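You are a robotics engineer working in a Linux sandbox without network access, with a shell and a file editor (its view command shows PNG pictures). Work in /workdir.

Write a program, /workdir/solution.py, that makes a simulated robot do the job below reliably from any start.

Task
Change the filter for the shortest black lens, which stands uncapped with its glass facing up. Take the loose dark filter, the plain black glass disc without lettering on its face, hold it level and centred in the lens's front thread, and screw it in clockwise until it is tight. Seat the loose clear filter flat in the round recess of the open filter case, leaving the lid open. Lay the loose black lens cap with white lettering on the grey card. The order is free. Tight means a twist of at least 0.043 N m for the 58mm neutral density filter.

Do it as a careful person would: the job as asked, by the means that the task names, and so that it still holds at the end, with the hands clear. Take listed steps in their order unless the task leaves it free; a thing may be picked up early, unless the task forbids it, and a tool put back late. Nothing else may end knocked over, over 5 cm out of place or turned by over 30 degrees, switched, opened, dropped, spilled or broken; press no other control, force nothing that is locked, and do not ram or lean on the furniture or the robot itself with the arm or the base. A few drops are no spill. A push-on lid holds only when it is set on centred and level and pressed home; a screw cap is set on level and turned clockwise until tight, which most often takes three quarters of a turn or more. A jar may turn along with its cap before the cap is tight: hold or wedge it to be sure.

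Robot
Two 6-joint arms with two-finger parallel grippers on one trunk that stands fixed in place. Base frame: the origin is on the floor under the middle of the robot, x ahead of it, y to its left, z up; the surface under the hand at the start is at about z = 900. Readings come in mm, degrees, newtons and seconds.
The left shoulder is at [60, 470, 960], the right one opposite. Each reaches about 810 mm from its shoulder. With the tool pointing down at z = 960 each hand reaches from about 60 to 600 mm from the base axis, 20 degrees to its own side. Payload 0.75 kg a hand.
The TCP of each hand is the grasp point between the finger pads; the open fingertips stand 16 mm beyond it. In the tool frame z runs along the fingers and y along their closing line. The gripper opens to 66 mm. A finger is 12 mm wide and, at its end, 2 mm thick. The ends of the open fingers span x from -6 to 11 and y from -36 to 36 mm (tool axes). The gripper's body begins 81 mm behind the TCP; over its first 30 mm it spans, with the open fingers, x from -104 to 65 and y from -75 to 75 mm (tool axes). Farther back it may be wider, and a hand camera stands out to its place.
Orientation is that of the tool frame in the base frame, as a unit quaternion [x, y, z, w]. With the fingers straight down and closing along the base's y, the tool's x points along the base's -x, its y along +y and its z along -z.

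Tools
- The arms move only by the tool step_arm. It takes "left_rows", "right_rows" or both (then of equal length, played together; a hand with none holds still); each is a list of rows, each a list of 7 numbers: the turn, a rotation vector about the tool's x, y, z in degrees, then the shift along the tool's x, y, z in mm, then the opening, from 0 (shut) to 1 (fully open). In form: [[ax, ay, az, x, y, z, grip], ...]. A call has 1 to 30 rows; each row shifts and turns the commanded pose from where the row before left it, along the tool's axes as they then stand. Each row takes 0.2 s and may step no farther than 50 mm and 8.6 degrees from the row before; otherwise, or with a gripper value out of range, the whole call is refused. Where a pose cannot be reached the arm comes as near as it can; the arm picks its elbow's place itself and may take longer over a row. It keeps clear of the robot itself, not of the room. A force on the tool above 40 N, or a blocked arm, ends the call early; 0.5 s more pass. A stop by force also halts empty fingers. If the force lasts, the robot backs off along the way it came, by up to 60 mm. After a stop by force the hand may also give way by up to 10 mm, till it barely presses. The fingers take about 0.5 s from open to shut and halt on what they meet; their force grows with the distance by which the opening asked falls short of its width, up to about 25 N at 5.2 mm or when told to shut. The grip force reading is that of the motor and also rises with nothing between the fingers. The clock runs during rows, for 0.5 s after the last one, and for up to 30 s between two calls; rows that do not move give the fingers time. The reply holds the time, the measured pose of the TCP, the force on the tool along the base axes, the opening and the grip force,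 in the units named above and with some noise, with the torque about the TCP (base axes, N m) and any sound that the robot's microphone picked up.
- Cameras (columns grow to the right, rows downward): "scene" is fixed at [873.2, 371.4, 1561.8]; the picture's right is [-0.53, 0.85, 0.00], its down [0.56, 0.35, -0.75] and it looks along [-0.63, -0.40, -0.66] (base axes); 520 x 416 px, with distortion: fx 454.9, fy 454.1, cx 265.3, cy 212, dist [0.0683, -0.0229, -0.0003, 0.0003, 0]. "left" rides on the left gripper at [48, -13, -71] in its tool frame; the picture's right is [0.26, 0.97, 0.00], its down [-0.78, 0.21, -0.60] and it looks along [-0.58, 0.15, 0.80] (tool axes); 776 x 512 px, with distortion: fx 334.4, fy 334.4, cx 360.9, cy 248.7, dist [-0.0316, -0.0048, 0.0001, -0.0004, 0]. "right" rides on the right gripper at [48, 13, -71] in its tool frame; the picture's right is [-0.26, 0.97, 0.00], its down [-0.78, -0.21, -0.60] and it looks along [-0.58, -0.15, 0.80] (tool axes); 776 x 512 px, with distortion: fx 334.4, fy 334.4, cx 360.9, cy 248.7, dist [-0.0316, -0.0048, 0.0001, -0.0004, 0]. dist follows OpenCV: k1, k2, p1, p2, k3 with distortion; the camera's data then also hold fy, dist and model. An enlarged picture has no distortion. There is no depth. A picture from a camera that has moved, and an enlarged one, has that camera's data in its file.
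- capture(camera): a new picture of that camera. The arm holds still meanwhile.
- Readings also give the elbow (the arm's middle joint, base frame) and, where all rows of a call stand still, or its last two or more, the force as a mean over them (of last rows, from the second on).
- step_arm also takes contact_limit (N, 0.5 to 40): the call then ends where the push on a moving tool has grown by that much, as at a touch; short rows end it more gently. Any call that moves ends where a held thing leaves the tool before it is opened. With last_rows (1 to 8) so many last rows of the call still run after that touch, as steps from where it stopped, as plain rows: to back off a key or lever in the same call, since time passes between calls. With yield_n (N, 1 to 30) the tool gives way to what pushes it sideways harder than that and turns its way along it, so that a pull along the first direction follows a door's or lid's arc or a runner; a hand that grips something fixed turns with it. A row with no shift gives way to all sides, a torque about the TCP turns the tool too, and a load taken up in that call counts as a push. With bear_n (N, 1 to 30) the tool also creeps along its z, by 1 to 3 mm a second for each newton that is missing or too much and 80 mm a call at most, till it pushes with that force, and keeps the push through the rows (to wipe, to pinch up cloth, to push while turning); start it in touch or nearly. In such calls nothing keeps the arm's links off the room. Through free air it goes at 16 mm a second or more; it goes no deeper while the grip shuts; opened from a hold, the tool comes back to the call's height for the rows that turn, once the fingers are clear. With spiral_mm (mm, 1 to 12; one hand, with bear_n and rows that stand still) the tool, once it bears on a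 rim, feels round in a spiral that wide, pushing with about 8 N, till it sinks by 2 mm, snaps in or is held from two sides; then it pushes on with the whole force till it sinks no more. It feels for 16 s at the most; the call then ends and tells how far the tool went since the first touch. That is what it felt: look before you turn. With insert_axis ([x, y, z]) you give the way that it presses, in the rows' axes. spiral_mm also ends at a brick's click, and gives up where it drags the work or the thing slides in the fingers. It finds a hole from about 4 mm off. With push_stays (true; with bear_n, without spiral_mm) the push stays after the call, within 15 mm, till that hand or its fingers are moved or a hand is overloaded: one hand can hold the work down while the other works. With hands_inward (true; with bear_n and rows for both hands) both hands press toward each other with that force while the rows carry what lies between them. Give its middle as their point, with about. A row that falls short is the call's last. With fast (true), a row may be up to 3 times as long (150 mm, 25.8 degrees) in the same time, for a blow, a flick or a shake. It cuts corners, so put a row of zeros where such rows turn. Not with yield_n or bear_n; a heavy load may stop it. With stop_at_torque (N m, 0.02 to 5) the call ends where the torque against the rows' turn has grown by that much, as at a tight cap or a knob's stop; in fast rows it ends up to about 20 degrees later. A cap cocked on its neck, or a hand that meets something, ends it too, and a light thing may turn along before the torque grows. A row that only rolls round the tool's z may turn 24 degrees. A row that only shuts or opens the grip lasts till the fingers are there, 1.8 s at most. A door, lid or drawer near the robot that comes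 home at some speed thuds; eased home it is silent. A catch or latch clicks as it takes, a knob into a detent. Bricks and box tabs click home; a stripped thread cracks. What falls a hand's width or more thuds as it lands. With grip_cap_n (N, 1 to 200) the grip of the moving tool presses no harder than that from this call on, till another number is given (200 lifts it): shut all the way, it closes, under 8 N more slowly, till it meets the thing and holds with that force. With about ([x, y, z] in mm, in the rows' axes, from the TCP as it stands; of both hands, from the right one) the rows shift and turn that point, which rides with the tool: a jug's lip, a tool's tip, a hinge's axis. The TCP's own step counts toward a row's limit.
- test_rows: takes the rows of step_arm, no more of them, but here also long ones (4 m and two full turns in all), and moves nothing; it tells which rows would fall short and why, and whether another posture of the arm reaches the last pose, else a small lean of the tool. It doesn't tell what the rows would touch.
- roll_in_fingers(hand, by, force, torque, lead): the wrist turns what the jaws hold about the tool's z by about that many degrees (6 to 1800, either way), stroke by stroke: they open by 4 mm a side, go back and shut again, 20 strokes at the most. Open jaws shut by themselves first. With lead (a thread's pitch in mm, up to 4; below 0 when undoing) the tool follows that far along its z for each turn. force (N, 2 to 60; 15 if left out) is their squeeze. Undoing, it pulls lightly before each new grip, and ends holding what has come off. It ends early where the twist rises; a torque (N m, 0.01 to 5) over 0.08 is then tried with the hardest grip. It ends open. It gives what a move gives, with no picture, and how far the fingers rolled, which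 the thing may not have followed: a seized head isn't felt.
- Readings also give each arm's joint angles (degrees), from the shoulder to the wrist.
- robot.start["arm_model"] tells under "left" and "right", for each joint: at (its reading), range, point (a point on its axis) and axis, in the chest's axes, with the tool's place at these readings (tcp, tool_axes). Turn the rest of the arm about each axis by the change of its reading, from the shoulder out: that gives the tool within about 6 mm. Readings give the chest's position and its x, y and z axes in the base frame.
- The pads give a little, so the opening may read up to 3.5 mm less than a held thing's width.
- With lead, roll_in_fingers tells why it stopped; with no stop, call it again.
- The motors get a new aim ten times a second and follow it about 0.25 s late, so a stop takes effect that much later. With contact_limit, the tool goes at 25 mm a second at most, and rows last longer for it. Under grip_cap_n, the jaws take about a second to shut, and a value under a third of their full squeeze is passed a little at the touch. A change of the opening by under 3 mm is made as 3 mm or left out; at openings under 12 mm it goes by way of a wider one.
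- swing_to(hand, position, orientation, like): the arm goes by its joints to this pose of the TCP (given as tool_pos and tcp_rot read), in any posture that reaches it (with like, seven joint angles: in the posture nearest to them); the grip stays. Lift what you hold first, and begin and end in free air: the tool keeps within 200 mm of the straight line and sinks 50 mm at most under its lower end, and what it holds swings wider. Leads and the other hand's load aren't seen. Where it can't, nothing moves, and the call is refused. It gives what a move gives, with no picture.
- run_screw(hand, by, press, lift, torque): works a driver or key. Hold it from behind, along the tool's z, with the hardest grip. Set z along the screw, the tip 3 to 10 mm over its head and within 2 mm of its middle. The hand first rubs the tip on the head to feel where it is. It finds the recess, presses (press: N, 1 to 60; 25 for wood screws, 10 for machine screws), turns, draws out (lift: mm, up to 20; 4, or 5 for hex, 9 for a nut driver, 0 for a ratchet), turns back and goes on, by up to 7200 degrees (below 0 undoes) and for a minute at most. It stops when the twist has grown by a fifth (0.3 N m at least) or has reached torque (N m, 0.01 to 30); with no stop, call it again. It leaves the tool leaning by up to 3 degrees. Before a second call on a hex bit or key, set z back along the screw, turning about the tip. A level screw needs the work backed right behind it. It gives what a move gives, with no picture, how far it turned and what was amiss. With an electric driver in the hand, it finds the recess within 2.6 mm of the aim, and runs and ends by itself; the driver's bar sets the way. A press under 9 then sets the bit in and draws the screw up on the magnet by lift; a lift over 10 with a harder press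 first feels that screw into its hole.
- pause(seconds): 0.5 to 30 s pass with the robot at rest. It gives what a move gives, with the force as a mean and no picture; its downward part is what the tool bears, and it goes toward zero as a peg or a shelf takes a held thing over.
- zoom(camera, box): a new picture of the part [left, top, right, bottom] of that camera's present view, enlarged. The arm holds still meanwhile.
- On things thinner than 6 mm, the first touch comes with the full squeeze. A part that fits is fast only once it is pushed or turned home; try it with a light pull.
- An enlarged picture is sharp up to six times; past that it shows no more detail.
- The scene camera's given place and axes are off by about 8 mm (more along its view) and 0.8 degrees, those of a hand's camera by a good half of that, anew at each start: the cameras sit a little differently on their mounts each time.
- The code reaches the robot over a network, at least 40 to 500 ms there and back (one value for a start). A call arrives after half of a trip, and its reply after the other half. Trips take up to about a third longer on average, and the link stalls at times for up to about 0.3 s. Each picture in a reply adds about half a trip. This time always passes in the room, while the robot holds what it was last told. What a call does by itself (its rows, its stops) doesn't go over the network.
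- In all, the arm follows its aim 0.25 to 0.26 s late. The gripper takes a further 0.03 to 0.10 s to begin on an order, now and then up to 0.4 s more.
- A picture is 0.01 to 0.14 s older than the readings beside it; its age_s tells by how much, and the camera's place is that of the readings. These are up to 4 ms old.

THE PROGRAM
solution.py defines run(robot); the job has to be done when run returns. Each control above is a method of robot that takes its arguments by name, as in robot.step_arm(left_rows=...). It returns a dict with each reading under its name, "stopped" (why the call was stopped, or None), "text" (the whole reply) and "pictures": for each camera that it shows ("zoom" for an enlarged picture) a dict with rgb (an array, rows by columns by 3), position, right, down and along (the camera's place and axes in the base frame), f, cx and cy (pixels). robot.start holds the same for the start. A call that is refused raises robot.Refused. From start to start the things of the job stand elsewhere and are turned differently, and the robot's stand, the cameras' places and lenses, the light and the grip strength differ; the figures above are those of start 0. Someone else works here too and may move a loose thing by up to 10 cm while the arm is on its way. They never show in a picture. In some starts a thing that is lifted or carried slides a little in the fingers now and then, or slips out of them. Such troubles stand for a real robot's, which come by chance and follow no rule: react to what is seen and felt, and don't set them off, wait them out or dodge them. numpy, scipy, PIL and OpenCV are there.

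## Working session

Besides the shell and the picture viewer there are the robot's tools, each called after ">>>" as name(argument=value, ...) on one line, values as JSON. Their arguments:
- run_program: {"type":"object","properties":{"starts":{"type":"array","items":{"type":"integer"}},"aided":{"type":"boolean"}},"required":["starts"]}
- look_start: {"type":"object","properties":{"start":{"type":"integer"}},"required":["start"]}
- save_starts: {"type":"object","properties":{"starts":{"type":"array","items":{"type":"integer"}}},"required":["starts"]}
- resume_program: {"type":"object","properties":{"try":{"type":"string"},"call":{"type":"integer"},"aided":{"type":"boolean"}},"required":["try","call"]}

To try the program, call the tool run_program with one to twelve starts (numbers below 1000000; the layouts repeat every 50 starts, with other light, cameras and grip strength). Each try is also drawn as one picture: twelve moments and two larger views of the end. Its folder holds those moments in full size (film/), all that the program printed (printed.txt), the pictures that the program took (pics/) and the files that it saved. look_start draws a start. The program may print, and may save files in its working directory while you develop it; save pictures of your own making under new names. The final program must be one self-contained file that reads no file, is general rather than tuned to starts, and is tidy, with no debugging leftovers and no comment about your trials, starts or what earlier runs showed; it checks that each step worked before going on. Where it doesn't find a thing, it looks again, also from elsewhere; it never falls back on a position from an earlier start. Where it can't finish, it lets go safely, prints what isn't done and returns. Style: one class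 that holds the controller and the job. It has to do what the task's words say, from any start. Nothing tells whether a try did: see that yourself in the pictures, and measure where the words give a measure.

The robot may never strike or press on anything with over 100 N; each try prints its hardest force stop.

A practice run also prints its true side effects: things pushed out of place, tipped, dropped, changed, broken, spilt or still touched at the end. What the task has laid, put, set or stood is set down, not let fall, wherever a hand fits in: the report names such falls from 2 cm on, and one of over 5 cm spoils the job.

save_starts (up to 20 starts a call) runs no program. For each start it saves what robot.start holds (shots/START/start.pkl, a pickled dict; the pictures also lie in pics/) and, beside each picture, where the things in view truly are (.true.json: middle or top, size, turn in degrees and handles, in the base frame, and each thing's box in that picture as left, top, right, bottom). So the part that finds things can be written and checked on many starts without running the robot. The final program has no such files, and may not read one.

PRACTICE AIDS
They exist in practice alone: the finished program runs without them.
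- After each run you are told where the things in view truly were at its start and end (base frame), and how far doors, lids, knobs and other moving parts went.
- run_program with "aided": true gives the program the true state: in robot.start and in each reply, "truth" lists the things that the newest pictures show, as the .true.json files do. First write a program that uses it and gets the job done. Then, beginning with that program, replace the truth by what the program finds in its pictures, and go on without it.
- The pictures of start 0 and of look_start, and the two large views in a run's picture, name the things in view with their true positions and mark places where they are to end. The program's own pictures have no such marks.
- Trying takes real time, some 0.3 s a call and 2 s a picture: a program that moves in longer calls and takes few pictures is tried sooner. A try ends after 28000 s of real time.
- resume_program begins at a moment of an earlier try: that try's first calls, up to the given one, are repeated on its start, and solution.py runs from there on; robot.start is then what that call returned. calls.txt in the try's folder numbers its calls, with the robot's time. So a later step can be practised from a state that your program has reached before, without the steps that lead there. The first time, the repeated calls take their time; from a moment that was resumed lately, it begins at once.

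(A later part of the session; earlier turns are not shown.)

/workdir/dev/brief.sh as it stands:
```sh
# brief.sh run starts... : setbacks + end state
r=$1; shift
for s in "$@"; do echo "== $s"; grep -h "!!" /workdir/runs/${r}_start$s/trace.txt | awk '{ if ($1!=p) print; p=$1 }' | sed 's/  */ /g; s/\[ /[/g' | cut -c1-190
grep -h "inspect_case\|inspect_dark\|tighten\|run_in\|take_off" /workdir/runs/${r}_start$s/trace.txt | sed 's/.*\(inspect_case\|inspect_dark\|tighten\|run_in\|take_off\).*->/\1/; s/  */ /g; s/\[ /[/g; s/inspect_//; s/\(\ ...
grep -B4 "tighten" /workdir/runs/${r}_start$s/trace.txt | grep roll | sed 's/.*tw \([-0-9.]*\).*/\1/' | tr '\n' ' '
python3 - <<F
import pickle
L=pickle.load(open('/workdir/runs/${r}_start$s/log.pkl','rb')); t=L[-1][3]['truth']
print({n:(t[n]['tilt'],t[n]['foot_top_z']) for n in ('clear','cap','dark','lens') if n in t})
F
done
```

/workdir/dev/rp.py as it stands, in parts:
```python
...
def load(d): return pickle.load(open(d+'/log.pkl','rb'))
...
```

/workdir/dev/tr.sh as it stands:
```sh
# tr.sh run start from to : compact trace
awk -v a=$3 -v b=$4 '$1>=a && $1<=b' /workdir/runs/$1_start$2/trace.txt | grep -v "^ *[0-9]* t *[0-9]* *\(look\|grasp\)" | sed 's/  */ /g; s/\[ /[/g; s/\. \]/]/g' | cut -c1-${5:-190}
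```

>>> run_program(starts=[35,36,37,38,39,40,41,42,43,44,45,46], aided=true)

```text
start 35: the program ran to its end; ended at 544 s after 267 calls; force stops 0; side effects: none; picture: runs/037_start35/film.png
truly, at the start (base frame, mm): standard prime lens middle [380.0, -120.0, 936.0], turned -90.0 degrees; 58mm UV filter middle [378.0, 55.0, 903.0], turned 73.0 degrees; 58mm UV filter case top [396.0, 318.0, 903.0], turned -28.0 degrees; standard prime front cap middle [271.0, -143.0, 904.0], turned 13.0 degrees; plastic grey card middle [559.0, 61.0, 901.0], turned -39.0 degrees; standard lens focus ring middle [380.0, -120.0, 949.0], turned to 0.0 degrees (shut 0.0, open 110.0); standard prime rear cap middle [380.0, -120.0, 907.0], turned -90.0 degrees; 58mm UV filter case lid middle [359.0, 248.0, 905.0], turned to 175.0 degrees (shut 0.0, open 175.0); 58mm neutral density filter middle [450.0, -220.0, 903.0], turned -90.0 degrees; 58mm UV filter case middle [396.0, 318.0, 904.0], turned -28.0 degrees
truly, at the end (base frame, mm): standard prime lens middle [378.0, -119.0, 936.0], turned -109.0 degrees; 58mm UV filter middle [397.0, 319.0, 907.0], turned 146.0 degrees; 58mm UV filter case top [396.0, 318.0, 903.0], turned -28.0 degrees; standard prime front cap middle [560.0, 61.0, 906.0], turned 45.0 degrees; plastic grey card middle [559.0, 61.0, 901.0], turned -39.0 degrees; 58mm UV filter case middle [396.0, 318.0, 904.0], turned -28.0 degrees; 58mm UV filter case lid middle [359.0, 248.0, 905.0], turned to 175.0 degrees (shut 0.0, open 175.0); standard prime focus switch middle [370.0, -156.0, 931.0], slid to 0.0 (shut 0.0, open 4.0); 58mm neutral density filter middle [378.0, -119.0, 965.0], turned 8.0 degrees; standard lens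 focus ring middle [378.0, -119.0, 949.0], turned to 0.0 degrees (shut 0.0, open 110.0); standard prime rear cap middle [378.0, -119.0, 907.0], turned -109.0 degrees
truly, parts that move: standard lens focus ring turns from 0 (shut) to 110 (open) degrees: 0 at the start, 0 to 0 on the way, 0 at the end; 58mm UV filter case lid turns from 0 (shut) to 175 (open) degrees: 175 at the start, 175 to 175 on the way, 175 at the end; 58mm polarizing filter case lid turns from 0 (shut) to 175 (open) degrees: -0 at the start, -0 to -0 on the way, -0 at the end; 58mm polarizer ring turns from 0 (shut) to 360 (open) degrees: 0 at the start, 0 to 0 on the way, 0 at the end; 82mm UV filter case lid turns from 0 (shut) to 175 (open) degrees: -0 at the start, -0 to -0 on the way, -0 at the end; 58mm neutral density filter case lid turns from 0 (shut) to 175 (open) degrees: -0 at the start, -0 to -0 on the way, -0 at the end; 77mm polarizing filter case lid turns from 0 (shut) to 175 (open) degrees: -0 at the start, -0 to -0 on the way, -0 at the end; 77mm polarizer ring turns from 0 (shut) to 360 (open) degrees: -0 at the start, -0 to -0 on the way, -0 at the end

start 36: the program ran to its end; ended at 550 s after 306 calls; force stops 0; side effects: none; picture: runs/037_start36/film.png
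truly, at the start (base frame, mm): standard prime lens middle [380.0, -20.0, 936.0], turned -90.0 degrees; 58mm UV filter middle [373.0, 201.0, 903.0], turned -32.0 degrees; 58mm UV filter case top [496.0, 343.0, 903.0], turned -43.0 degrees; standard prime front cap middle [379.0, -252.0, 904.0], turned 68.0 degrees; plastic grey card middle [600.0, 127.0, 901.0], turned 65.0 degrees; standard lens focus ring middle [380.0, -20.0, 949.0], turned to 0.0 degrees (shut 0.0, open 110.0); standard prime rear cap middle [380.0, -20.0, 907.0], turned -90.0 degrees; 58mm UV filter case lid middle [443.0, 285.0, 905.0], turned to 175.0 degrees (shut 0.0, open 175.0); 58mm neutral density filter middle [450.0, -120.0, 903.0], turned -90.0 degrees; 58mm UV filter case middle [496.0, 343.0, 904.0], turned -43.0 degrees; 58mm neutral density filter case lid middle [650.0, -127.0, 922.0], turned to -0.0 degrees (shut 0.0, open 175.0); 58mm neutral density filter case middle [652.0, -127.0, 913.0], turned -71.0 degrees
truly, at the end (base frame, mm): standard prime lens middle [359.0, -43.0, 936.0], turned -119.0 degrees; 58mm UV filter middle [497.0, 343.0, 907.0], turned 7.0 degrees; 58mm UV filter case top [496.0, 343.0, 903.0], turned -43.0 degrees; standard prime front cap middle [597.0, 130.0, 906.0], turned 66.0 degrees; plastic grey card middle [600.0, 127.0, 901.0], turned 65.0 degrees; 58mm UV filter case lid middle [443.0, 285.0, 905.0], turned to 175.0 degrees (shut 0.0, open 175.0); 58mm UV filter case middle [496.0, 343.0, 904.0], turned -43.0 degrees
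truly, parts that move: standard lens focus ring turns from 0 (shut) to 110 (open) degrees: 0 at the start, 0 to 0 on the way, 0 at the end; 58mm UV filter case lid turns from 0 (shut) to 175 (open) degrees: 175 at the start, 175 to 175 on the way, 175 at the end; 58mm neutral density filter case lid turns from 0 (shut) to 175 (open) degrees: -0 at the start, -0 to -0 on the way, -0 at the end; 58mm polarizing filter case lid turns from 0 (shut) to 175 (open) degrees: -0 at the start, -0 to -0 on the way, -0 at the end; 58mm polarizer ring turns from 0 (shut) to 360 (open) degrees: 0 at the start, 0 to 0 on the way, 0 at the end; 82mm UV filter case lid turns from 0 (shut) to 175 (open) degrees: -0 at the start, -0 to -0 on the way, -0 at the end; 77mm polarizing filter case lid turns from 0 (shut) to 175 (open) degrees: -0 at the start, -0 to -0 on the way, -0 at the end; 77mm polarizer ring turns from 0 (shut) to 360 (open) degrees: -0 at the start, -0 to -0 on the way, -0 at the end
Trying to screw in the dark filter: a thing isn't where it was expected

start 37: the program ran to its end; ended at 464 s after 265 calls; force stops 0; side effects: none; picture: runs/037_start37/film.png
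truly, at the start (base frame, mm): standard prime lens middle [380.0, -120.0, 936.0], turned -90.0 degrees; 58mm UV filter middle [403.0, 77.0, 903.0], turned 36.0 degrees; 58mm UV filter case top [469.0, 303.0, 903.0], turned -119.0 degrees; standard prime front cap middle [270.0, -344.0, 904.0], turned 156.0 degrees; plastic grey card middle [533.0, -72.0, 901.0], turned -162.0 degrees; standard lens focus ring middle [380.0, -120.0, 949.0], turned to 0.0 degrees (shut 0.0, open 110.0); standard prime rear cap middle [380.0, -120.0, 907.0], turned -90.0 degrees; 58mm neutral density filter middle [450.0, -220.0, 903.0], turned -90.0 degrees; 58mm UV filter case lid middle [400.0, 341.0, 905.0], turned to 175.0 degrees (shut 0.0, open 175.0); 58mm UV filter case middle [469.0, 303.0, 904.0], turned -119.0 degrees; 58mm neutral density filter case lid middle [650.0, -227.0, 922.0], turned to -0.0 degrees (shut 0.0, open 175.0); 58mm neutral density filter case middle [652.0, -226.0, 913.0], turned -71.0 degrees; 77mm polarizing filter case lid middle [711.0, -205.0, 923.0], turned to -0.0 degrees (shut 0.0, open 175.0)
truly, at the end (base frame, mm): standard prime lens middle [382.0, -121.0, 936.0], turned -110.0 degrees; 58mm UV filter middle [469.0, 304.0, 907.0], turned 107.0 degrees; 58mm UV filter case top [469.0, 304.0, 903.0], turned -119.0 degrees; standard prime front cap middle [534.0, -71.0, 906.0], turned 150.0 degrees; plastic grey card middle [533.0, -72.0, 901.0], turned -162.0 degrees; 58mm UV filter case lid middle [399.0, 341.0, 905.0], turned to 175.0 degrees (shut 0.0, open 175.0); 58mm UV filter case middle [469.0, 304.0, 904.0], turned -119.0 degrees; standard prime focus switch middle [373.0, -158.0, 931.0], slid to 0.0 (shut 0.0, open 4.0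); 58mm neutral density filter middle [382.0, -121.0, 965.0], turned 10.0 degrees; standard lens focus ring middle [382.0, -121.0, 949.0], turned to 0.0 degrees (shut 0.0, open 110.0); standard prime rear cap middle [382.0, -121.0, 907.0], turned -110.0 degrees
truly, parts that move: standard lens focus ring turns from 0 (shut) to 110 (open) degrees: 0 at the start, 0 to 0 on the way, 0 at the end; 58mm UV filter case lid turns from 0 (shut) to 175 (open) degrees: 175 at the start, 175 to 175 on the way, 175 at the end; 58mm neutral density filter case lid turns from 0 (shut) to 175 (open) degrees: -0 at the start, -0 to -0 on the way, -0 at the end; 77mm polarizing filter case lid turns from 0 (shut) to 175 (open) degrees: -0 at the start, -0 to -0 on the way, -0 at the end; 58mm polarizing filter case lid turns from 0 (shut) to 175 (open) degrees: -0 at the start, -0 to -0 on the way, -0 at the end; 58mm polarizer ring turns from 0 (shut) to 360 (open) degrees: 0 at the start, 0 to 0 on the way, 0 at the end; 82mm UV filter case lid turns from 0 (shut) to 175 (open) degrees: -0 at the start, -0 to -0 on the way, -0 at the end; 77mm polarizer ring turns from 0 (shut) to 360 (open) degrees: -0 at the start, -0 to -0 on the way, -0 at the end

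start 38: the program ran to its end; ended at 531 s after 344 calls; force stops 0; side effects: none; picture: runs/037_start38/film.png
truly, at the start (base frame, mm): standard prime lens middle [430.0, -70.0, 936.0], turned -90.0 degrees; 58mm UV filter middle [423.0, 136.0, 903.0], turned -156.0 degrees; 58mm UV filter case top [550.0, 263.0, 903.0], turned 24.0 degrees; standard prime front cap middle [325.0, -76.0, 904.0], turned 136.0 degrees; plastic grey card middle [619.0, 119.0, 901.0], turned -137.0 degrees; standard lens focus ring middle [430.0, -70.0, 949.0], turned to 0.0 degrees (shut 0.0, open 110.0); standard prime rear cap middle [430.0, -70.0, 907.0], turned -90.0 degrees; 58mm neutral density filter middle [500.0, -170.0, 903.0], turned -90.0 degrees; 58mm UV filter case middle [550.0, 263.0, 904.0], turned 24.0 degrees; 58mm UV filter case lid middle [582.0, 191.0, 905.0], turned to 175.0 degrees (shut 0.0, open 175.0)
truly, at the end (base frame, mm): standard prime lens middle [413.0, -89.0, 936.0], turned -119.0 degrees; 58mm UV filter middle [551.0, 264.0, 907.0], turned -91.0 degrees; 58mm UV filter case top [551.0, 263.0, 903.0], turned 24.0 degrees; standard prime front cap middle [619.0, 121.0, 906.0], turned 153.0 degrees; plastic grey card middle [619.0, 119.0, 901.0], turned -137.0 degrees; standard prime focus switch middle [399.0, -124.0, 931.0], slid to 0.0 (shut 0.0, open 4.0); 58mm UV filter case middle [551.0, 263.0, 904.0], turned 24.0 degrees; 58mm neutral density filter middle [413.0, -89.0, 965.0], turned -18.0 degrees; standard lens focus ring middle [413.0, -89.0, 949.0], turned to 0.0 degrees (shut 0.0, open 110.0)
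truly, parts that move: standard lens focus ring turns from 0 (shut) to 110 (open) degrees: 0 at the start, 0 to 0 on the way, 0 at the end; 58mm UV filter case lid turns from 0 (shut) to 175 (open) degrees: 175 at the start, 175 to 175 on the way, 175 at the end; 58mm polarizing filter case lid turns from 0 (shut) to 175 (open) degrees: -0 at the start, -0 to -0 on the way, -0 at the end; 58mm polarizer ring turns from 0 (shut) to 360 (open) degrees: 0 at the start, 0 to 0 on the way, 0 at the end; 58mm neutral density filter case lid turns from 0 (shut) to 175 (open) degrees: -0 at the start, -0 to -0 on the way, -0 at the end; 82mm UV filter case lid turns from 0 (shut) to 175 (open) degrees: -0 at the start, -0 to -0 on the way, -0 at the end; 77mm polarizing filter case lid turns from 0 (shut) to 175 (open) degrees: -0 at the start, -0 to -0 on the way, -0 at the end; 77mm polarizer ring turns from 0 (shut) to 360 (open) degrees: -0 at the start, -0 to -0 on the way, -0 at the end

start 39: the program ran to its end; ended at 466 s after 267 calls; force stops 0; side effects: none; picture: runs/037_start39/film.png
truly, at the start (base frame, mm): standard prime lens middle [380.0, -120.0, 936.0], turned -90.0 degrees; 58mm UV filter middle [408.0, 113.0, 903.0], turned 126.0 degrees; 58mm UV filter case top [430.0, 346.0, 903.0], turned -130.0 degrees; standard prime front cap middle [375.0, -224.0, 904.0], turned -123.0 degrees; plastic grey card middle [535.0, -65.0, 901.0], turned 49.0 degrees; standard lens focus ring middle [380.0, -120.0, 949.0], turned to 0.0 degrees (shut 0.0, open 110.0); standard prime rear cap middle [380.0, -120.0, 907.0], turned -90.0 degrees; 58mm neutral density filter middle [450.0, -220.0, 903.0], turned -90.0 degrees; 58mm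 UV filter case middle [430.0, 346.0, 904.0], turned -130.0 degrees; 58mm UV filter case lid middle [370.0, 397.0, 905.0], turned to 175.0 degrees (shut 0.0, open 175.0)
truly, at the end (base frame, mm): standard prime lens middle [380.0, -120.0, 936.0], turned -119.0 degrees; 58mm UV filter middle [431.0, 346.0, 907.0], turned -177.0 degrees; 58mm UV filter case top [430.0, 347.0, 903.0], turned -130.0 degrees; standard prime front cap middle [534.0, -65.0, 906.0], turned -121.0 degrees; plastic grey card middle [535.0, -65.0, 901.0], turned 49.0 degrees; 58mm UV filter case lid middle [370.0, 397.0, 905.0], turned to 175.0 degrees (shut 0.0, open 175.0); 58mm UV filter case middle [430.0, 346.0, 904.0], turned -130.0 degrees; standard prime focus switch middle [365.0, -155.0, 931.0], slid to 0.0 (shut 0.0, open 4.0); 58mm neutral density filter middle [380.0, -120.0, 965.0], turned 1.0 degrees; standard lens focus ring middle [380.0, -120.0, 949.0], turned to 0.0 degrees (shut 0.0, open 110.0); standard prime rear cap middle [380.0, -120.0, 907.0], turned -119.0 degrees
truly, parts that move: standard lens focus ring turns from 0 (shut) to 110 (open) degrees: 0 at the start, 0 to 0 on the way, 0 at the end; 58mm UV filter case lid turns from 0 (shut) to 175 (open) degrees: 175 at the start, 175 to 175 on the way, 175 at the end; 58mm polarizing filter case lid turns from 0 (shut) to 175 (open) degrees: -0 at the start, -0 to -0 on the way, -0 at the end; 58mm polarizer ring turns from 0 (shut) to 360 (open) degrees: 0 at the start, 0 to 0 on the way, 0 at the end; 82mm UV filter case lid turns from 0 (shut) to 175 (open) degrees: -0 at the start, -0 to -0 on the way, -0 at the end; 58mm neutral density filter case lid turns from 0 (shut) to 175 (open) degrees: -0 at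 the start, -0 to -0 on the way, -0 at the end; 77mm polarizing filter case lid turns from 0 (shut) to 175 (open) degrees: -0 at the start, -0 to -0 on the way, -0 at the end; 77mm polarizer ring turns from 0 (shut) to 360 (open) degrees: -0 at the start, -0 to -0 on the way, -0 at the end

start 40: the program ran to its end; ended at 737 s after 368 calls; force stops 0; side effects: none; picture: runs/037_start40/film.png
truly, at the start (base frame, mm): standard prime lens middle [380.0, -120.0, 936.0], turned -90.0 degrees; 58mm UV filter middle [405.0, 72.0, 903.0], turned 101.0 degrees; 58mm UV filter case top [486.0, 345.0, 903.0], turned 77.0 degrees; standard prime front cap middle [282.0, -199.0, 904.0], turned 159.0 degrees; plastic grey card middle [565.0, 48.0, 901.0], turned 14.0 degrees; standard lens focus ring middle [380.0, -120.0, 949.0], turned to 0.0 degrees (shut 0.0, open 110.0); standard prime rear cap middle [380.0, -120.0, 907.0], turned -90.0 degrees; 58mm neutral density filter middle [450.0, -220.0, 903.0], turned -90.0 degrees; 58mm UV filter case middle [486.0, 345.0, 904.0], turned 77.0 degrees; 58mm UV filter case lid middle [563.0, 327.0, 905.0], turned to 175.0 degrees (shut 0.0, open 175.0); 58mm neutral density filter case lid middle [650.0, -227.0, 922.0], turned to -0.0 degrees (shut 0.0, open 175.0); 58mm neutral density filter case middle [652.0, -227.0, 913.0], turned -71.0 degrees
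truly, at the end (base frame, mm): standard prime lens middle [379.0, -123.0, 936.0], turned -99.0 degrees; 58mm UV filter middle [486.0, 344.0, 907.0], turned 88.0 degrees; 58mm UV filter case top [486.0, 345.0, 903.0], turned 77.0 degrees; standard prime front cap middle [564.0, 47.0, 906.0], turned -156.0 degrees; plastic grey card middle [565.0, 48.0, 901.0], turned 14.0 degrees; 58mm UV filter case middle [486.0, 345.0, 904.0], turned 77.0 degrees; 58mm neutral density filter middle [379.0, -123.0, 965.0], turned -6.0 degrees; standard lens focus ring middle [379.0, -123.0, 949.0], turned to 0.0 degrees (shut 0.0, open 110.0); 58mm UV filter case lid middle [563.0, 327.0, 905.0], turned to 175.0 degrees (shut 0.0, open 175.0); standard prime rear cap middle [379.0, -123.0, 907.0], turned -99.0 degrees
truly, parts that move: standard lens focus ring turns from 0 (shut) to 110 (open) degrees: 0 at the start, 0 to 0 on the way, 0 at the end; 58mm UV filter case lid turns from 0 (shut) to 175 (open) degrees: 175 at the start, 175 to 175 on the way, 175 at the end; 58mm neutral density filter case lid turns from 0 (shut) to 175 (open) degrees: -0 at the start, -0 to -0 on the way, -0 at the end; 58mm polarizing filter case lid turns from 0 (shut) to 175 (open) degrees: -0 at the start, -0 to -0 on the way, -0 at the end; 58mm polarizer ring turns from 0 (shut) to 360 (open) degrees: 0 at the start, 0 to 0 on the way, 0 at the end; 82mm UV filter case lid turns from 0 (shut) to 175 (open) degrees: -0 at the start, -0 to -0 on the way, -0 at the end; 77mm polarizing filter case lid turns from 0 (shut) to 175 (open) degrees: -0 at the start, -0 to -0 on the way, -0 at the end; 77mm polarizer ring turns from 0 (shut) to 360 (open) degrees: -0 at the start, -0 to -0 on the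 way, -0 at the end
Trying to lay the cap on the card: a thing isn't where it was expected
Trying to screw in the dark filter: the dark has slipped out
Trying to screw in the dark filter: the dark is no longer where it was

start 41: the program ran to its end; ended at 724 s after 348 calls; force stops 0; side effects: none; picture: runs/037_start41/film.png
truly, at the start (base frame, mm): standard prime lens middle [380.0, -70.0, 936.0], turned -90.0 degrees; 58mm UV filter middle [376.0, 158.0, 903.0], turned 45.0 degrees; 58mm UV filter case top [396.0, 303.0, 903.0], turned 32.0 degrees; standard prime front cap middle [438.0, -313.0, 904.0], turned -112.0 degrees; plastic grey card middle [553.0, 42.0, 901.0], turned 152.0 degrees; standard lens focus ring middle [380.0, -70.0, 949.0], turned to 0.0 degrees (shut 0.0, open 110.0); standard prime rear cap middle [380.0, -70.0, 907.0], turned -90.0 degrees; 58mm neutral density filter middle [450.0, -170.0, 903.0], turned -90.0 degrees; 58mm UV filter case lid middle [438.0, 236.0, 905.0], turned to 175.0 degrees (shut 0.0, open 175.0); 58mm UV filter case middle [396.0, 303.0, 904.0], turned 32.0 degrees; 58mm neutral density filter case lid middle [650.0, -177.0, 922.0], turned to -0.0 degrees (shut 0.0, open 175.0); 58mm neutral density filter case middle [652.0, -177.0, 913.0], turned -71.0 degrees
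truly, at the end (base frame, mm): standard prime lens middle [378.0, -70.0, 936.0], turned -125.0 degrees; 58mm UV filter middle [397.0, 303.0, 907.0], turned 78.0 degrees; 58mm UV filter case top [396.0, 303.0, 903.0], turned 32.0 degrees; standard prime front cap middle [553.0, 42.0, 906.0], turned -115.0 degrees; plastic grey card middle [553.0, 42.0, 901.0], turned 152.0 degrees; 58mm UV filter case middle [396.0, 303.0, 904.0], turned 32.0 degrees; 58mm UV filter case lid middle [438.0, 236.0, 905.0], turned to 175.0 degrees (shut 0.0, open 175.0)
truly, parts that move: standard lens focus ring turns from 0 (shut) to 110 (open) degrees: 0 at the start, 0 to 0 on the way, 0 at the end; 58mm UV filter case lid turns from 0 (shut) to 175 (open) degrees: 175 at the start, 175 to 175 on the way, 175 at the end; 58mm neutral density filter case lid turns from 0 (shut) to 175 (open) degrees: -0 at the start, -0 to -0 on the way, -0 at the end; 58mm polarizing filter case lid turns from 0 (shut) to 175 (open) degrees: -0 at the start, -0 to -0 on the way, -0 at the end; 58mm polarizer ring turns from 0 (shut) to 360 (open) degrees: 0 at the start, 0 to 0 on the way, 0 at the end; 82mm UV filter case lid turns from 0 (shut) to 175 (open) degrees: -0 at the start, -0 to -0 on the way, -0 at the end; standard prime focus switch slides from 0 (shut) to 4 (open) mm: 0 at the start, 0 to 0 on the way, 0 at the end; 77mm polarizing filter case lid turns from 0 (shut) to 175 (open) degrees: -0 at the start, -0 to -0 on the way, -0 at the end
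Trying to lay the cap on the card: a thing isn't where it was expected
Trying to screw in the dark filter: the dark has slipped out

start 42: the program ran to its end; ended at 515 s after 297 calls; force stops 0; side effects: none; picture: runs/037_start42/film.png
truly, at the start (base frame, mm): standard prime lens middle [430.0, -170.0, 936.0], turned -90.0 degrees; 58mm UV filter middle [431.0, 18.0, 903.0], turned -65.0 degrees; 58mm UV filter case top [540.0, 270.0, 903.0], turned -72.0 degrees; standard prime front cap middle [335.0, -272.0, 904.0], turned -137.0 degrees; plastic grey card middle [566.0, -95.0, 901.0], turned 91.0 degrees; standard lens focus ring middle [430.0, -170.0, 949.0], turned to 0.0 degrees (shut 0.0, open 110.0); standard prime rear cap middle [430.0, -170.0, 907.0], turned -90.0 degrees; 58mm UV filter case lid middle [465.0, 246.0, 905.0], turned to 175.0 degrees (shut 0.0, open 175.0); 58mm neutral density filter middle [500.0, -270.0, 903.0], turned -90.0 degrees; 58mm UV filter case middle [540.0, 270.0, 904.0], turned -72.0 degrees
truly, at the end (base frame, mm): standard prime lens middle [430.0, -172.0, 936.0], turned -109.0 degrees; 58mm UV filter middle [541.0, 270.0, 907.0], turned -36.0 degrees; 58mm UV filter case top [540.0, 270.0, 903.0], turned -72.0 degrees; standard prime front cap middle [565.0, -96.0, 906.0], turned -136.0 degrees; plastic grey card middle [566.0, -95.0, 901.0], turned 91.0 degrees; 58mm UV filter case lid middle [465.0, 246.0, 905.0], turned to 175.0 degrees (shut 0.0, open 175.0); 58mm neutral density filter middle [430.0, -172.0, 965.0], turned -3.0 degrees; standard lens focus ring middle [430.0, -172.0, 949.0], turned to 0.0 degrees (shut 0.0, open 110.0); standard prime rear cap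 middle [430.0, -172.0, 907.0], turned -109.0 degrees; 58mm UV filter case middle [540.0, 270.0, 904.0], turned -72.0 degrees
truly, parts that move: standard lens focus ring turns from 0 (shut) to 110 (open) degrees: 0 at the start, 0 to 0 on the way, 0 at the end; 58mm UV filter case lid turns from 0 (shut) to 175 (open) degrees: 175 at the start, 175 to 175 on the way, 175 at the end; 58mm polarizing filter case lid turns from 0 (shut) to 175 (open) degrees: -0 at the start, -0 to -0 on the way, -0 at the end; 58mm polarizer ring turns from 0 (shut) to 360 (open) degrees: 0 at the start, 0 to 0 on the way, 0 at the end; 58mm neutral density filter case lid turns from 0 (shut) to 175 (open) degrees: -0 at the start, -0 to -0 on the way, -0 at the end; 82mm UV filter case lid turns from 0 (shut) to 175 (open) degrees: -0 at the start, -0 to -0 on the way, -0 at the end; 77mm polarizing filter case lid turns from 0 (shut) to 175 (open) degrees: -0 at the start, -0 to -0 on the way, -0 at the end; 77mm polarizer ring turns from 0 (shut) to 360 (open) degrees: -0 at the start, -0 to -0 on the way, -0 at the end

start 43: the program ran to its end; ended at 598 s after 312 calls; force stops 0; side effects: none; picture: runs/037_start43/film.png
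truly, at the start (base frame, mm): standard prime lens middle [380.0, -20.0, 936.0], turned -90.0 degrees; 58mm UV filter middle [377.0, 230.0, 903.0], turned -98.0 degrees; 58mm UV filter case top [542.0, 392.0, 903.0], turned -112.0 degrees; standard prime front cap middle [458.0, -202.0, 904.0], turned 98.0 degrees; plastic grey card middle [593.0, 91.0, 901.0], turned 134.0 degrees; standard lens focus ring middle [380.0, -20.0, 949.0], turned to 0.0 degrees (shut 0.0, open 110.0); standard prime rear cap middle [380.0, -20.0, 907.0], turned -90.0 degrees; 58mm neutral density filter middle [450.0, -120.0, 903.0], turned -90.0 degrees; 58mm UV filter case lid middle [469.0, 421.0, 905.0], turned to 175.0 degrees (shut 0.0, open 175.0); 58mm UV filter case middle [542.0, 392.0, 904.0], turned -112.0 degrees; 58mm neutral density filter case lid middle [650.0, -127.0, 922.0], turned to -0.0 degrees (shut 0.0, open 175.0); 58mm neutral density filter case middle [652.0, -127.0, 913.0], turned -71.0 degrees
truly, at the end (base frame, mm): standard prime lens middle [360.0, -46.0, 936.0], turned -138.0 degrees; 58mm UV filter middle [542.0, 392.0, 907.0], turned -41.0 degrees; 58mm UV filter case top [542.0, 392.0, 903.0], turned -112.0 degrees; standard prime front cap middle [593.0, 91.0, 906.0], turned 91.0 degrees; plastic grey card middle [593.0, 91.0, 901.0], turned 134.0 degrees; 58mm UV filter case lid middle [469.0, 421.0, 905.0], turned to 175.0 degrees (shut 0.0, open 175.0); 58mm UV filter case middle [542.0, 392.0, 904.0], turned -112.0 degrees
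truly, parts that move: standard lens focus ring turns from 0 (shut) to 110 (open) degrees: 0 at the start, 0 to 0 on the way, 0 at the end; 58mm UV filter case lid turns from 0 (shut) to 175 (open) degrees: 175 at the start, 175 to 175 on the way, 175 at the end; 58mm neutral density filter case lid turns from 0 (shut) to 175 (open) degrees: -0 at the start, -0 to -0 on the way, -0 at the end; 58mm polarizing filter case lid turns from 0 (shut) to 175 (open) degrees: -0 at the start, -0 to -0 on the way, -0 at the end; 58mm polarizer ring turns from 0 (shut) to 360 (open) degrees: 0 at the start, 0 to 0 on the way, 0 at the end; 82mm UV filter case lid turns from 0 (shut) to 175 (open) degrees: -0 at the start, -0 to -0 on the way, -0 at the end; 77mm polarizing filter case lid turns from 0 (shut) to 175 (open) degrees: -0 at the start, -0 to -0 on the way, -0 at the end; 77mm polarizer ring turns from 0 (shut) to 360 (open) degrees: -0 at the start, -0 to -0 on the way, -0 at the end
Trying to lay the cap on the card: a thing isn't where it was expected

start 44: the program ran to its end; ended at 807 s after 407 calls; force stops 0; side effects: none; picture: runs/037_start44/film.png
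truly, at the start (base frame, mm): standard prime lens middle [380.0, 80.0, 936.0], turned -90.0 degrees; 58mm UV filter middle [372.0, 279.0, 903.0], turned -84.0 degrees; 58mm UV filter case top [381.0, 446.0, 903.0], turned -39.0 degrees; standard prime front cap middle [289.0, -141.0, 904.0], turned 45.0 degrees; plastic grey card middle [613.0, 160.0, 901.0], turned 13.0 degrees; 58mm UV filter case lid middle [331.0, 385.0, 905.0], turned to 175.0 degrees (shut 0.0, open 175.0); standard lens focus ring middle [380.0, 80.0, 949.0], turned to 0.0 degrees (shut 0.0, open 110.0); 58mm UV filter case middle [381.0, 446.0, 904.0], turned -39.0 degrees; standard prime rear cap middle [380.0, 80.0, 907.0], turned -90.0 degrees; 58mm neutral density filter middle [450.0, -20.0, 903.0], turned -90.0 degrees
truly, at the end (base frame, mm): standard prime lens middle [379.0, 81.0, 936.0], turned -117.0 degrees; 58mm UV filter middle [381.0, 446.0, 907.0], turned -27.0 degrees; 58mm UV filter case top [381.0, 446.0, 903.0], turned -39.0 degrees; standard prime front cap middle [610.0, 163.0, 906.0], turned 60.0 degrees; plastic grey card middle [613.0, 160.0, 901.0], turned 13.0 degrees; 58mm UV filter case lid middle [331.0, 385.0, 905.0], turned to 175.0 degrees (shut 0.0, open 175.0); 58mm UV filter case middle [381.0, 446.0, 904.0], turned -39.0 degrees; 58mm neutral density filter middle [379.0, 81.0, 965.0], turned 79.0 degrees; standard lens focus ring middle [379.0, 81.0, 949.0], turned to 0.0 degrees (shut 0.0, open 110.0)
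truly, parts that move: 58mm UV filter case lid turns from 0 (shut) to 175 (open) degrees: 175 at the start, 175 to 175 on the way, 175 at the end; standard lens focus ring turns from 0 (shut) to 110 (open) degrees: 0 at the start, 0 to 0 on the way, 0 at the end; 58mm neutral density filter case lid turns from 0 (shut) to 175 (open) degrees: -0 at the start, -0 to -0 on the way, -0 at the end; 77mm polarizing filter case lid turns from 0 (shut) to 175 (open) degrees: -0 at the start, -0 to -0 on the way, -0 at the end; 77mm polarizer ring turns from 0 (shut) to 360 (open) degrees: -0 at the start, -0 to -0 on the way, -0 at the end; 58mm polarizing filter case lid turns from 0 (shut) to 175 (open) degrees: -0 at the start, -0 to -0 on the way, -0 at the end; 58mm polarizer ring turns from 0 (shut) to 360 (open) degrees: 0 at the start, 0 to 0 on the way, 0 at the end; 77mm UV filter case lid turns from 0 (shut) to 175 (open) degrees: -0 at the start, -0 to -0 on the way, -0 at the end
Trying to lay the cap on the card: a thing isn't where it was expected
Trying to lay the cap on the card: the cap is out of this hand's reach
Trying to lay the cap on the card: the cap has slipped out
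Trying to seat the clear filter in the case: the clear has slipped out

start 45: the program ran to its end; ended at 727 s after 329 calls; force stops 0; side effects: none; picture: runs/037_start45/film.png
truly, at the start (base frame, mm): standard prime lens middle [380.0, -70.0, 936.0], turned -90.0 degrees; 58mm UV filter middle [377.0, 159.0, 903.0], turned -52.0 degrees; 58mm UV filter case top [495.0, 265.0, 903.0], turned -6.0 degrees; standard prime front cap middle [380.0, -157.0, 904.0], turned -82.0 degrees; plastic grey card middle [532.0, 96.0, 901.0], turned -2.0 degrees; standard lens focus ring middle [380.0, -70.0, 949.0], turned to 0.0 degrees (shut 0.0, open 110.0); standard prime rear cap middle [380.0, -70.0, 907.0], turned -90.0 degrees; 58mm neutral density filter middle [450.0, -170.0, 903.0], turned -90.0 degrees; 58mm UV filter case lid middle [486.0, 187.0, 905.0], turned to 175.0 degrees (shut 0.0, open 175.0); 58mm UV filter case middle [495.0, 265.0, 904.0], turned -6.0 degrees; 58mm neutral density filter case lid middle [650.0, -177.0, 922.0], turned to -0.0 degrees (shut 0.0, open 175.0); 58mm neutral density filter case middle [652.0, -176.0, 913.0], turned -71.0 degrees
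truly, at the end (base frame, mm): standard prime lens middle [365.0, -54.0, 936.0], turned -109.0 degrees; 58mm UV filter middle [495.0, 265.0, 907.0], turned -47.0 degrees; 58mm UV filter case top [495.0, 265.0, 903.0], turned -6.0 degrees; standard prime front cap middle [531.0, 96.0, 906.0], turned 3.0 degrees; plastic grey card middle [532.0, 96.0, 901.0], turned -2.0 degrees; 58mm UV filter case middle [495.0, 265.0, 904.0], turned -6.0 degrees; 58mm UV filter case lid middle [486.0, 187.0, 905.0], turned to 175.0 degrees (shut 0.0, open 175.0)
truly, parts that move: standard lens focus ring turns from 0 (shut) to 110 (open) degrees: 0 at the start, 0 to 0.5 on the way, 0.5 at the end; 58mm UV filter case lid turns from 0 (shut) to 175 (open) degrees: 175 at the start, 175 to 175 on the way, 175 at the end; 58mm neutral density filter case lid turns from 0 (shut) to 175 (open) degrees: -0 at the start, -0 to -0 on the way, -0 at the end; 58mm polarizing filter case lid turns from 0 (shut) to 175 (open) degrees: -0 at the start, -0 to -0 on the way, -0 at the end; 58mm polarizer ring turns from 0 (shut) to 360 (open) degrees: 0 at the start, 0 to 0 on the way, 0 at the end; 82mm UV filter case lid turns from 0 (shut) to 175 (open) degrees: -0 at the start, -0 to -0 on the way, -0 at the end; 77mm polarizing filter case lid turns from 0 (shut) to 175 (open) degrees: -0 at the start, -0 to -0 on the way, -0 at the end; 77mm polarizer ring turns from 0 (shut) to 360 (open) degrees: -0 at the start, -0 to -0 on the way, -0 at the end
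Trying to screw in the dark filter: the fingers didn't close on the disc
Trying to screw in the dark filter: a thing isn't where it was expected

start 46: the program ran to its end; ended at 530 s after 308 calls; force stops 0; side effects: none; picture: runs/037_start46/film.png
truly, at the start (base frame, mm): standard prime lens middle [380.0, -120.0, 936.0], turned -90.0 degrees; 58mm UV filter middle [394.0, 74.0, 903.0], turned 166.0 degrees; 58mm UV filter case top [354.0, 288.0, 903.0], turned 114.0 degrees; standard prime front cap middle [305.0, -316.0, 904.0], turned 110.0 degrees; plastic grey card middle [540.0, 29.0, 901.0], turned -180.0 degrees; standard lens focus ring middle [380.0, -120.0, 949.0], turned to 0.0 degrees (shut 0.0, open 110.0); standard prime rear cap middle [380.0, -120.0, 907.0], turned -90.0 degrees; 58mm neutral density filter middle [450.0, -220.0, 903.0], turned -90.0 degrees; 58mm UV filter case middle [354.0, 288.0, 904.0], turned 114.0 degrees; 58mm UV filter case lid middle [426.0, 319.0, 905.0], turned to 175.0 degrees (shut 0.0, open 175.0)
truly, at the end (base frame, mm): standard prime lens middle [379.0, -120.0, 936.0], turned -105.0 degrees; 58mm UV filter middle [354.0, 288.0, 907.0], turned -160.0 degrees; 58mm UV filter case top [354.0, 288.0, 903.0], turned 114.0 degrees; standard prime front cap middle [539.0, 30.0, 906.0], turned 163.0 degrees; plastic grey card middle [540.0, 29.0, 901.0], turned -180.0 degrees; 58mm UV filter case middle [354.0, 288.0, 904.0], turned 114.0 degrees; 58mm UV filter case lid middle [426.0, 320.0, 905.0], turned to 175.0 degrees (shut 0.0, open 175.0); 58mm neutral density filter middle [379.0, -120.0, 965.0], turned -1.0 degrees; standard lens focus ring middle [379.0, -120.0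, 949.0], turned to 0.0 degrees (shut 0.0, open 110.0); standard prime rear cap middle [379.0, -120.0, 907.0], turned -105.0 degrees
truly, parts that move: standard lens focus ring turns from 0 (shut) to 110 (open) degrees: 0 at the start, 0 to 0 on the way, 0 at the end; 58mm UV filter case lid turns from 0 (shut) to 175 (open) degrees: 175 at the start, 175 to 175 on the way, 175 at the end; 58mm polarizing filter case lid turns from 0 (shut) to 175 (open) degrees: -0 at the start, -0 to -0 on the way, -0 at the end; 58mm polarizer ring turns from 0 (shut) to 360 (open) degrees: 0 at the start, 0 to 0 on the way, 0 at the end; 82mm UV filter case lid turns from 0 (shut) to 175 (open) degrees: -0 at the start, -0 to -0 on the way, -0 at the end; 58mm neutral density filter case lid turns from 0 (shut) to 175 (open) degrees: -0 at the start, -0 to -0 on the way, -0 at the end; 77mm polarizing filter case lid turns from 0 (shut) to 175 (open) degrees: -0 at the start, -0 to -0 on the way, -0 at the end; 77mm polarizer ring turns from 0 (shut) to 360 (open) degrees: -0 at the start, -0 to -0 on the way, -0 at the end
```

```bash
cd /workdir; sh dev/brief.sh 037 35 36 37 38 39 40 41 42 43 44 45 46 | sed "s/'clear': (0, \[903.0, 910.0\]), 'cap': (0, \[902.0, 910.0\]), 'dark': (0, \[962.0, 969.0\]), 'lens': (0, \[908.0, 963.0\])/OK/"
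```

```text
== 35
case [0.5 0.7 0. ] [0.6 0.6 0. ] ;run_in 329.4;dark [0.1 0. -1. ] ;run_in 658.9;dark [0.1 -0. -1.6] ;tighten True 737.5;dark [0. -0. -2.] ;
0.159 0.175 0.203 {'clear': (1, [903.0, 911.0]), 'cap': (0, [902.0, 910.0]), 'dark': (0, [962.0, 969.0]), 'lens': (0, [908.0, 963.0])}
== 36
245 t 432 measure right lens [383.7 -20.4 900. ] [1] -> !! a thing isn't where it was expected dark[379, -20]/58/0/966 lens[379, -20]/-91/0/912
case [0.6 -0.5 -0. ] [0.7 -0.1 0. ] ;dark !! a thing isn't where it was expected ;run_in !! a thing isn't where it was expected 329.8;dark [-0.1 0. -1.5] ;dark [0.1 0.2 -1.5] ;run_in 659.6;dark [0. 0. -1.8] ;tighten True 748.9;dark [0. -0.1 -1.7] ;
0.113 0.154 0.145 {OK}
== 37
case [-0.2 -0.2 -0. ] [-0.1 0.1 0. ] ;run_in 329.6;dark [0.1 -0.1 -0.9] ;run_in 659.0;dark [0. 0. -1.7] ;tighten True 737.5;dark [0.1 -0. -1.8] ;
0.146 0.197 0.229 {OK}
== 38
case [-0. -0.9 -0. ] [0. -0.6 0. ] ;case [0.3 0.2 -0. ] [0.4 0.5 0. ] ;dark [0.2 -0.2 -0. ] ;run_in 5.5;dark [0.2 -0. 0.1] ;dark [0.1 0.1 0.2] ;run_in 334.9;dark [0.1 -0. -0.5] ;dark [0.2 0. -0.8] ;run_in 664.4;dark [0.1 -0. -1.4] ;tighten True 763.5;dark [0.3 0.1 -1.6] ;
0.124 0.164 0.193 {OK}
== 39
case [0.5 -0.1 0. ] [0.5 0. 0. ] ;run_in 329.3;dark [0.1 0. -0.9] ;run_in 658.9;dark [0. 0. -1.8] ;tighten True 747.8;dark [0.1 -0. -1.7] ;
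0.165 0.165 0.147 {OK}
== 40
134 t 270 measure left cap [277.3 9.1 900. ] [1] -> !! a thing isn't where it was expected 
283 t 547 set_on_lens right [1] -> !! the dark has slipped out 
297 t 574 locate right dark [9] -> !! the dark is no longer where it was 
case [0.9 -0.4 0. ] [1.1 -0.6 0. ] ;case [0. -0.5 -0. ] [0.2 -0.3 0. ] ;dark [2.5 -0.7 -0.5] ;take_off ;run_in 329.5;dark [-0.2 -0. -1.6] ;run_in 659.0;dark [-0.2 -0.2 -2.1] ;tighten True 728.0;dark [0. 0. -1.8] ;
0.118 0.146 0.153 {OK}
== 41
 96 t 198 measure right cap [444.2 -316.2 900. ] [1] -> !! a thing isn't where it was expected 
252 t 507 pick right dark 0 [21] -> !! the dark has slipped out 
case [0.6 0.4 0. ] [0.6 0.5 0. ] ;run_in 329.4;dark [-0.1 -0. -0.9] ;run_in 658.8;dark [0.2 -0. -1.3] ;tighten True 767.6;dark [0.1 0.2 -1.6] ;
0.203 0.141 0.171 {OK}
== 42
case [0.5 -0.2 -0. ] [0.5 0.1 0. ] ;run_in 329.6;dark [0.1 0.1 -0.8] ;run_in 659.3;dark [0.1 0. -1.6] ;tighten True 738.5;dark [0. -0.1 -1.9] ;
0.111 0.151 0.150 {OK}
== 43
 94 t 180 measure right cap [461.8 -200.9 900. ] [1] -> !! a thing isn't where it was expected 
case [0.1 0.2 0. ] [0.1 0.4 0. ] ;dark [0.1 0. -1.1] ;run_in 329.5;dark [-0.1 0.1 -1.1] ;run_in 659.0;dark [0.1 0.1 -1.7] ;tighten True 767.9;dark [0. 0. -1.8] ;
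0.201 0.187 0.158 {OK}
== 44
126 t 256 measure left cap [292.3 -138.8 900. ] [1] -> !! a thing isn't where it was expected 
136 t 278 pick left cap 28 [5] -> !! the cap is out of this hand's reach 
163 t 333 carry right [290. 0. 912.] [1] -> !! the cap has slipped out tip [290. 4.2 912.5] tilt [-0.2 -0.2] q5 1 gap 12.5 Fz -3.8 tw 0.017
231 t 460 pick left clear 0 [17] -> !! the clear has slipped out 
case [0.3 -0.1 0. ] [0.3 0.3 -0. ] ;run_in 329.6;dark [0.1 0.1 -1.2] ;run_in 659.0;dark [0.1 0.1 -1.9] ;tighten True 747.7;dark [0.1 -0. -1.9] ;
0.132 0.130 0.183 {OK}
== 45
265 t 597 shut right [1] -> !! the fingers didn't close on the disc tip [377.1 -65.6 969.3] tilt [0.1 0.1] q5 -165 gap 0.0 Fz -2.1 tw 0.038
276 t 623 measure right lens [375.6 -64.4 900.7] [1] -> !! a thing isn't where it was expected dark[367, -51]/69/0/962 lens[367, -51]/-93/0/908
case [-0. 0.3 -0. ] [-0.1 0.3 0. ] ;run_in 329.6;dark [-0.2 -0.1 -1.2] ;run_in 659.4;dark [-0. 0. -2.] ;dark !! a thing isn't where it was expected ;dark [-0. -0. -2.3] ;tighten False 708.8;dark [0.2 -0.1 -1.8] ;tighten True 738.3;dark [0. -0. -2.2] ;
0.093 0.119 0.166 0.228 0.115 0.174 {OK}
== 46
case [0.1 -0.3 -0. ] [0.2 -0.1 0. ] ;run_in 329.8;dark [0.1 0. -1.1] ;run_in 659.5;dark [0.1 0. -1.6] ;tighten True 748.5;dark [0.1 -0. -2. ] ;
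0.111 0.149 0.175 {OK}
```

```bash
cd /workdir; sh dev/tr.sh 037 45 250 300 210; python3 - <<'E'
import pickle,numpy as np
L=pickle.load(open('runs/037_start45/log.pkl','rb'))
for i in range(252,280):
    n,k,o,m=L[i]; t=m['truth']
    print(i,n[:4],o.get('time_s'),o.get('right_finger_gap'),o.get('right_tool_pos'),o.get('right_wrist_force'),t['lens']['centre'],t['lens']['yaw'],t['lens']['tilt'],m['tag'][-1:],(o.get('stopped') or '')[:18])
E
```

```text
251 t 550 shut right [1] -> tip [376.1 -63.9 965.8] tilt [0.1 -0] q5 -165 gap 59.2 Fz 6.0 tw 0.040
253 t 564 roll right 330 11.5 [1] -> 329.8 tip [375.5 -64.3 963.9] tilt [-0.1 -0.2] q5 165 gap 59.2 Fz 11.1 tw 0.028 lens[379, -72]/-92/0/908 dark[379, -72]/86/0/961
255 t 567 release right [1] -> tip [375.5 -64.4 964.4] tilt [-0.1 -0.2] q5 165 gap 66.0 Fz -3.5 tw -0.031 lens[379, -72]/-92/0/908 dark[379, -72]/86/0/962
255 t 567 run_in right [4] -> 659.4472501646126
262 t 587 measure right lens [376.3 -63.5 900.7] [1] -> fit [375.6 -64.43 900.7 ] up [0. 0.] sh 0.66 dark[379, -72]/86/0/962 lens[379, -72]/-92/0/908
262 t 587 inspect_dark right [1] -> [-0. 0. -2.] 
265 t 597 shut right [1] -> !! the fingers didn't close on the disc tip [377.1 -65.6 969.3] tilt [0.1 0.1] q5 -165 gap 0.0 Fz -2.1 tw 0.038
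265 t 597 screw_in_dark [72] -> !! the fingers didn't close on the disc 
269 t 604 release right [1] -> tip [376.7 -66.2 1010.1] tilt [0.2 0.1] q5 -165 gap 66.0 Fz 0.3 tw 0.044
276 t 623 measure right lens [375.6 -64.4 900.7] [1] -> !! a thing isn't where it was expected dark[367, -51]/69/0/962 lens[367, -51]/-93/0/908
276 t 623 inspect_dark right [1] -> !! a thing isn't where it was expected 
276 t 623 screw_in_dark [7] -> !! a thing isn't where it was expected 
282 t 637 locate right lens [4] -> [365. -40.6 900] 
286 t 648 measure right lens [365. -40.6 900.7] [1] -> fit [362.8 -43.67 900.7 ] up [0. 0.] sh 0.56 dark[367, -51]/69/0/962 lens[367, -51]/-93/0/908
286 t 648 inspect_dark right [1] -> [-0. -0. -2.3] 
293 t 661 shut right [1] -> tip [362.7 -44.5 966.9] tilt [-0.1 -0.2] q5 -165 gap 58.8 Fz -3.8 tw -0.009
295 t 664 roll right 10 4 [1] -> 9.756 tip [362.4 -44.6 965.4] tilt [-0.2 -0.4] q5 -155 gap 58.8 Fz 8.8 tw 0.011 lens[366, -51]/-94/0/908 dark[366, -51]/59/0/961
296 t 666 roll right 10 4 [1] -> 10.3 tip [362.3 -44.7 965.4] tilt [-0.2 -0.4] q5 -145 gap 58.8 Fz 0.5 tw 0.068 lens[366, -52]/-94/0/908 dark[366, -52]/49/0/961
297 t 667 roll right 10 4 [1] -> 9.545 tip [362.2 -44.8 965.3] tilt [-0.3 -0.4] q5 -135 gap 58.8 Fz 5.4 tw 0.093 lens[366, -52]/-94/0/908 dark[366, -52]/40/0/961
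298 t 669 roll right 10 4 [1] -> 9.883 tip [362.5 -45. 964.8] tilt [-0.2 -0.6] q5 -125 gap 58.8 Fz 0.8 tw 0.119 lens[366, -52]/-95/0/908 dark[366, -52]/30/0/961
299 t 671 roll right 10 4 [1] -> 9.88 tip [362.6 -45.2 964.5] tilt [-0.3 -0.6] q5 -115 gap 58.4 Fz 4.8 tw 0.166 lens[366, -52]/-96/0/908 dark[366, -52]/21/0/961
252 swin 551.5 59.2 [381.3, -70.1, 980.0] [0.8, 0.3, 9.3] [380.0, -71.0, 936.0] -91.0 0 ['run_in'] 
253 step 563.9 59.2 [380.7, -70.4, 978.1] [5.3, 6.9, 11.1] [379.0, -72.0, 936.0] -92.0 0 ['roll'] 
254 swin 565.1 59.2 [380.7, -70.4, 978.3] [-7.3, -8.6, -0.1] [379.0, -72.0, 936.0] -92.0 0 ['run_in'] 
255 step 566.9 66.0 [380.7, -70.5, 978.6] [-4.1, -4.1, -3.5] [379.0, -72.0, 936.0] -92.0 0 ['release'] 
256 step 568.9 66.0 [381.4, -70.8, 995.4] [-12.8, -16.1, -8.0] [379.0, -72.0, 936.0] -92.0 0 ['screw_in_dark'] 
257 swin 570.2 66.0 [381.4, -70.9, 997.6] [-10.6, -11.3, -7.2] [379.0, -72.0, 936.0] -92.0 0 ['screw_in_dark'] 
258 step 577.2 66.0 [380.5, -70.1, 999.0] [-14.2, -18.5, -6.9] [379.0, -72.0, 936.0] -92.0 0 ['screw_in_dark'] 
259 step 584.2 66.0 [381.2, -69.0, 999.4] [-6.6, -9.0, -2.3] [379.0, -72.0, 936.0] -92.0 0 ['screw_in_dark'] 
260 step 586.0 66.0 [381.0, -68.7, 996.3] [4.8, 4.4, 3.9] [379.0, -72.0, 936.0] -92.0 0 ['screw_in_dark'] 
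261 swin 587.2 66.0 [380.8, -68.8, 996.2] [0.5, -0.3, -2.1] [379.0, -72.0, 936.0] -92.0 0 ['screw_in_dark'] 
262 zoom None None None None [379.0, -72.0, 936.0] -92.0 0 ['measure'] 
263 step 591.1 66.0 [380.9, -71.1, 981.2] [15.2, 23.0, 4.1] [379.0, -72.0, 936.0] -92.0 0 ['screw_in_dark'] 
264 swin 592.3 66.0 [381.1, -71.2, 981.4] [7.0, 8.8, 1.6] [379.0, -72.0, 936.0] -92.0 0 ['screw_in_dark'] 
265 step 596.7 0.0 [382.2, -71.7, 983.5] [-0.3, -2.1, -2.1] [367.0, -51.0, 936.0] -93.0 0 ['shut'] 
266 step 598.9 0.0 [382.2, -71.8, 1022.3] [-14.6, -19.8, -8.8] [367.0, -51.0, 936.0] -93.0 0 [] 
267 swin 600.1 0.0 [381.6, -72.0, 1023.5] [-9.5, -12.8, -8.9] [367.0, -51.0, 936.0] -93.0 0 [] 
268 swin 601.3 0.0 [381.9, -71.9, 1024.2] [-5.1, -7.0, -7.4] [367.0, -51.0, 936.0] -93.0 0 [] 
269 step 603.6 66.0 [381.8, -71.9, 1024.4] [1.6, 1.8, 0.3] [367.0, -51.0, 936.0] -93.0 0 ['release'] 
270 step 610.5 66.0 [380.8, -69.8, 1016.7] [1.2, 0.8, 3.6] [367.0, -51.0, 936.0] -93.0 0 ['screw_in_dark'] 
271 step 612.1 66.0 [380.7, -69.7, 1016.4] [4.3, 6.8, 6.4] [367.0, -51.0, 936.0] -93.0 0 ['screw_in_dark'] 
272 swin 613.4 66.0 [380.5, -69.8, 1016.8] [6.2, 7.2, 3.6] [367.0, -51.0, 936.0] -93.0 0 ['screw_in_dark'] 
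273 step 620.4 66.0 [380.2, -70.9, 999.3] [16.2, 21.7, 6.2] [367.0, -51.0, 936.0] -93.0 0 ['screw_in_dark'] 
274 step 622.0 66.0 [380.9, -71.3, 998.6] [-1.3, -0.7, -7.4] [367.0, -51.0, 936.0] -93.0 0 ['screw_in_dark'] 
275 swin 623.2 66.0 [381.0, -71.3, 998.9] [9.8, 13.4, 4.8] [367.0, -51.0, 936.0] -93.0 0 ['screw_in_dark'] 
276 zoom None None None None [367.0, -51.0, 936.0] -93.0 0 ['measure'] 
277 step 625.9 66.0 [380.7, -71.4, 1022.3] [-15.3, -19.5, -9.2] [367.0, -51.0, 936.0] -93.0 0 [] 
278 swin 627.1 66.0 [380.7, -71.2, 1023.9] [-9.5, -12.6, -8.6] [367.0, -51.0, 936.0] -93.0 0 [] 
279 step 634.1 66.0 [359.9, -97.4, 1018.0] [14.8, 17.7, 5.0] [367.0, -51.0, 936.0] -93.0 0 ['locate'] 
```

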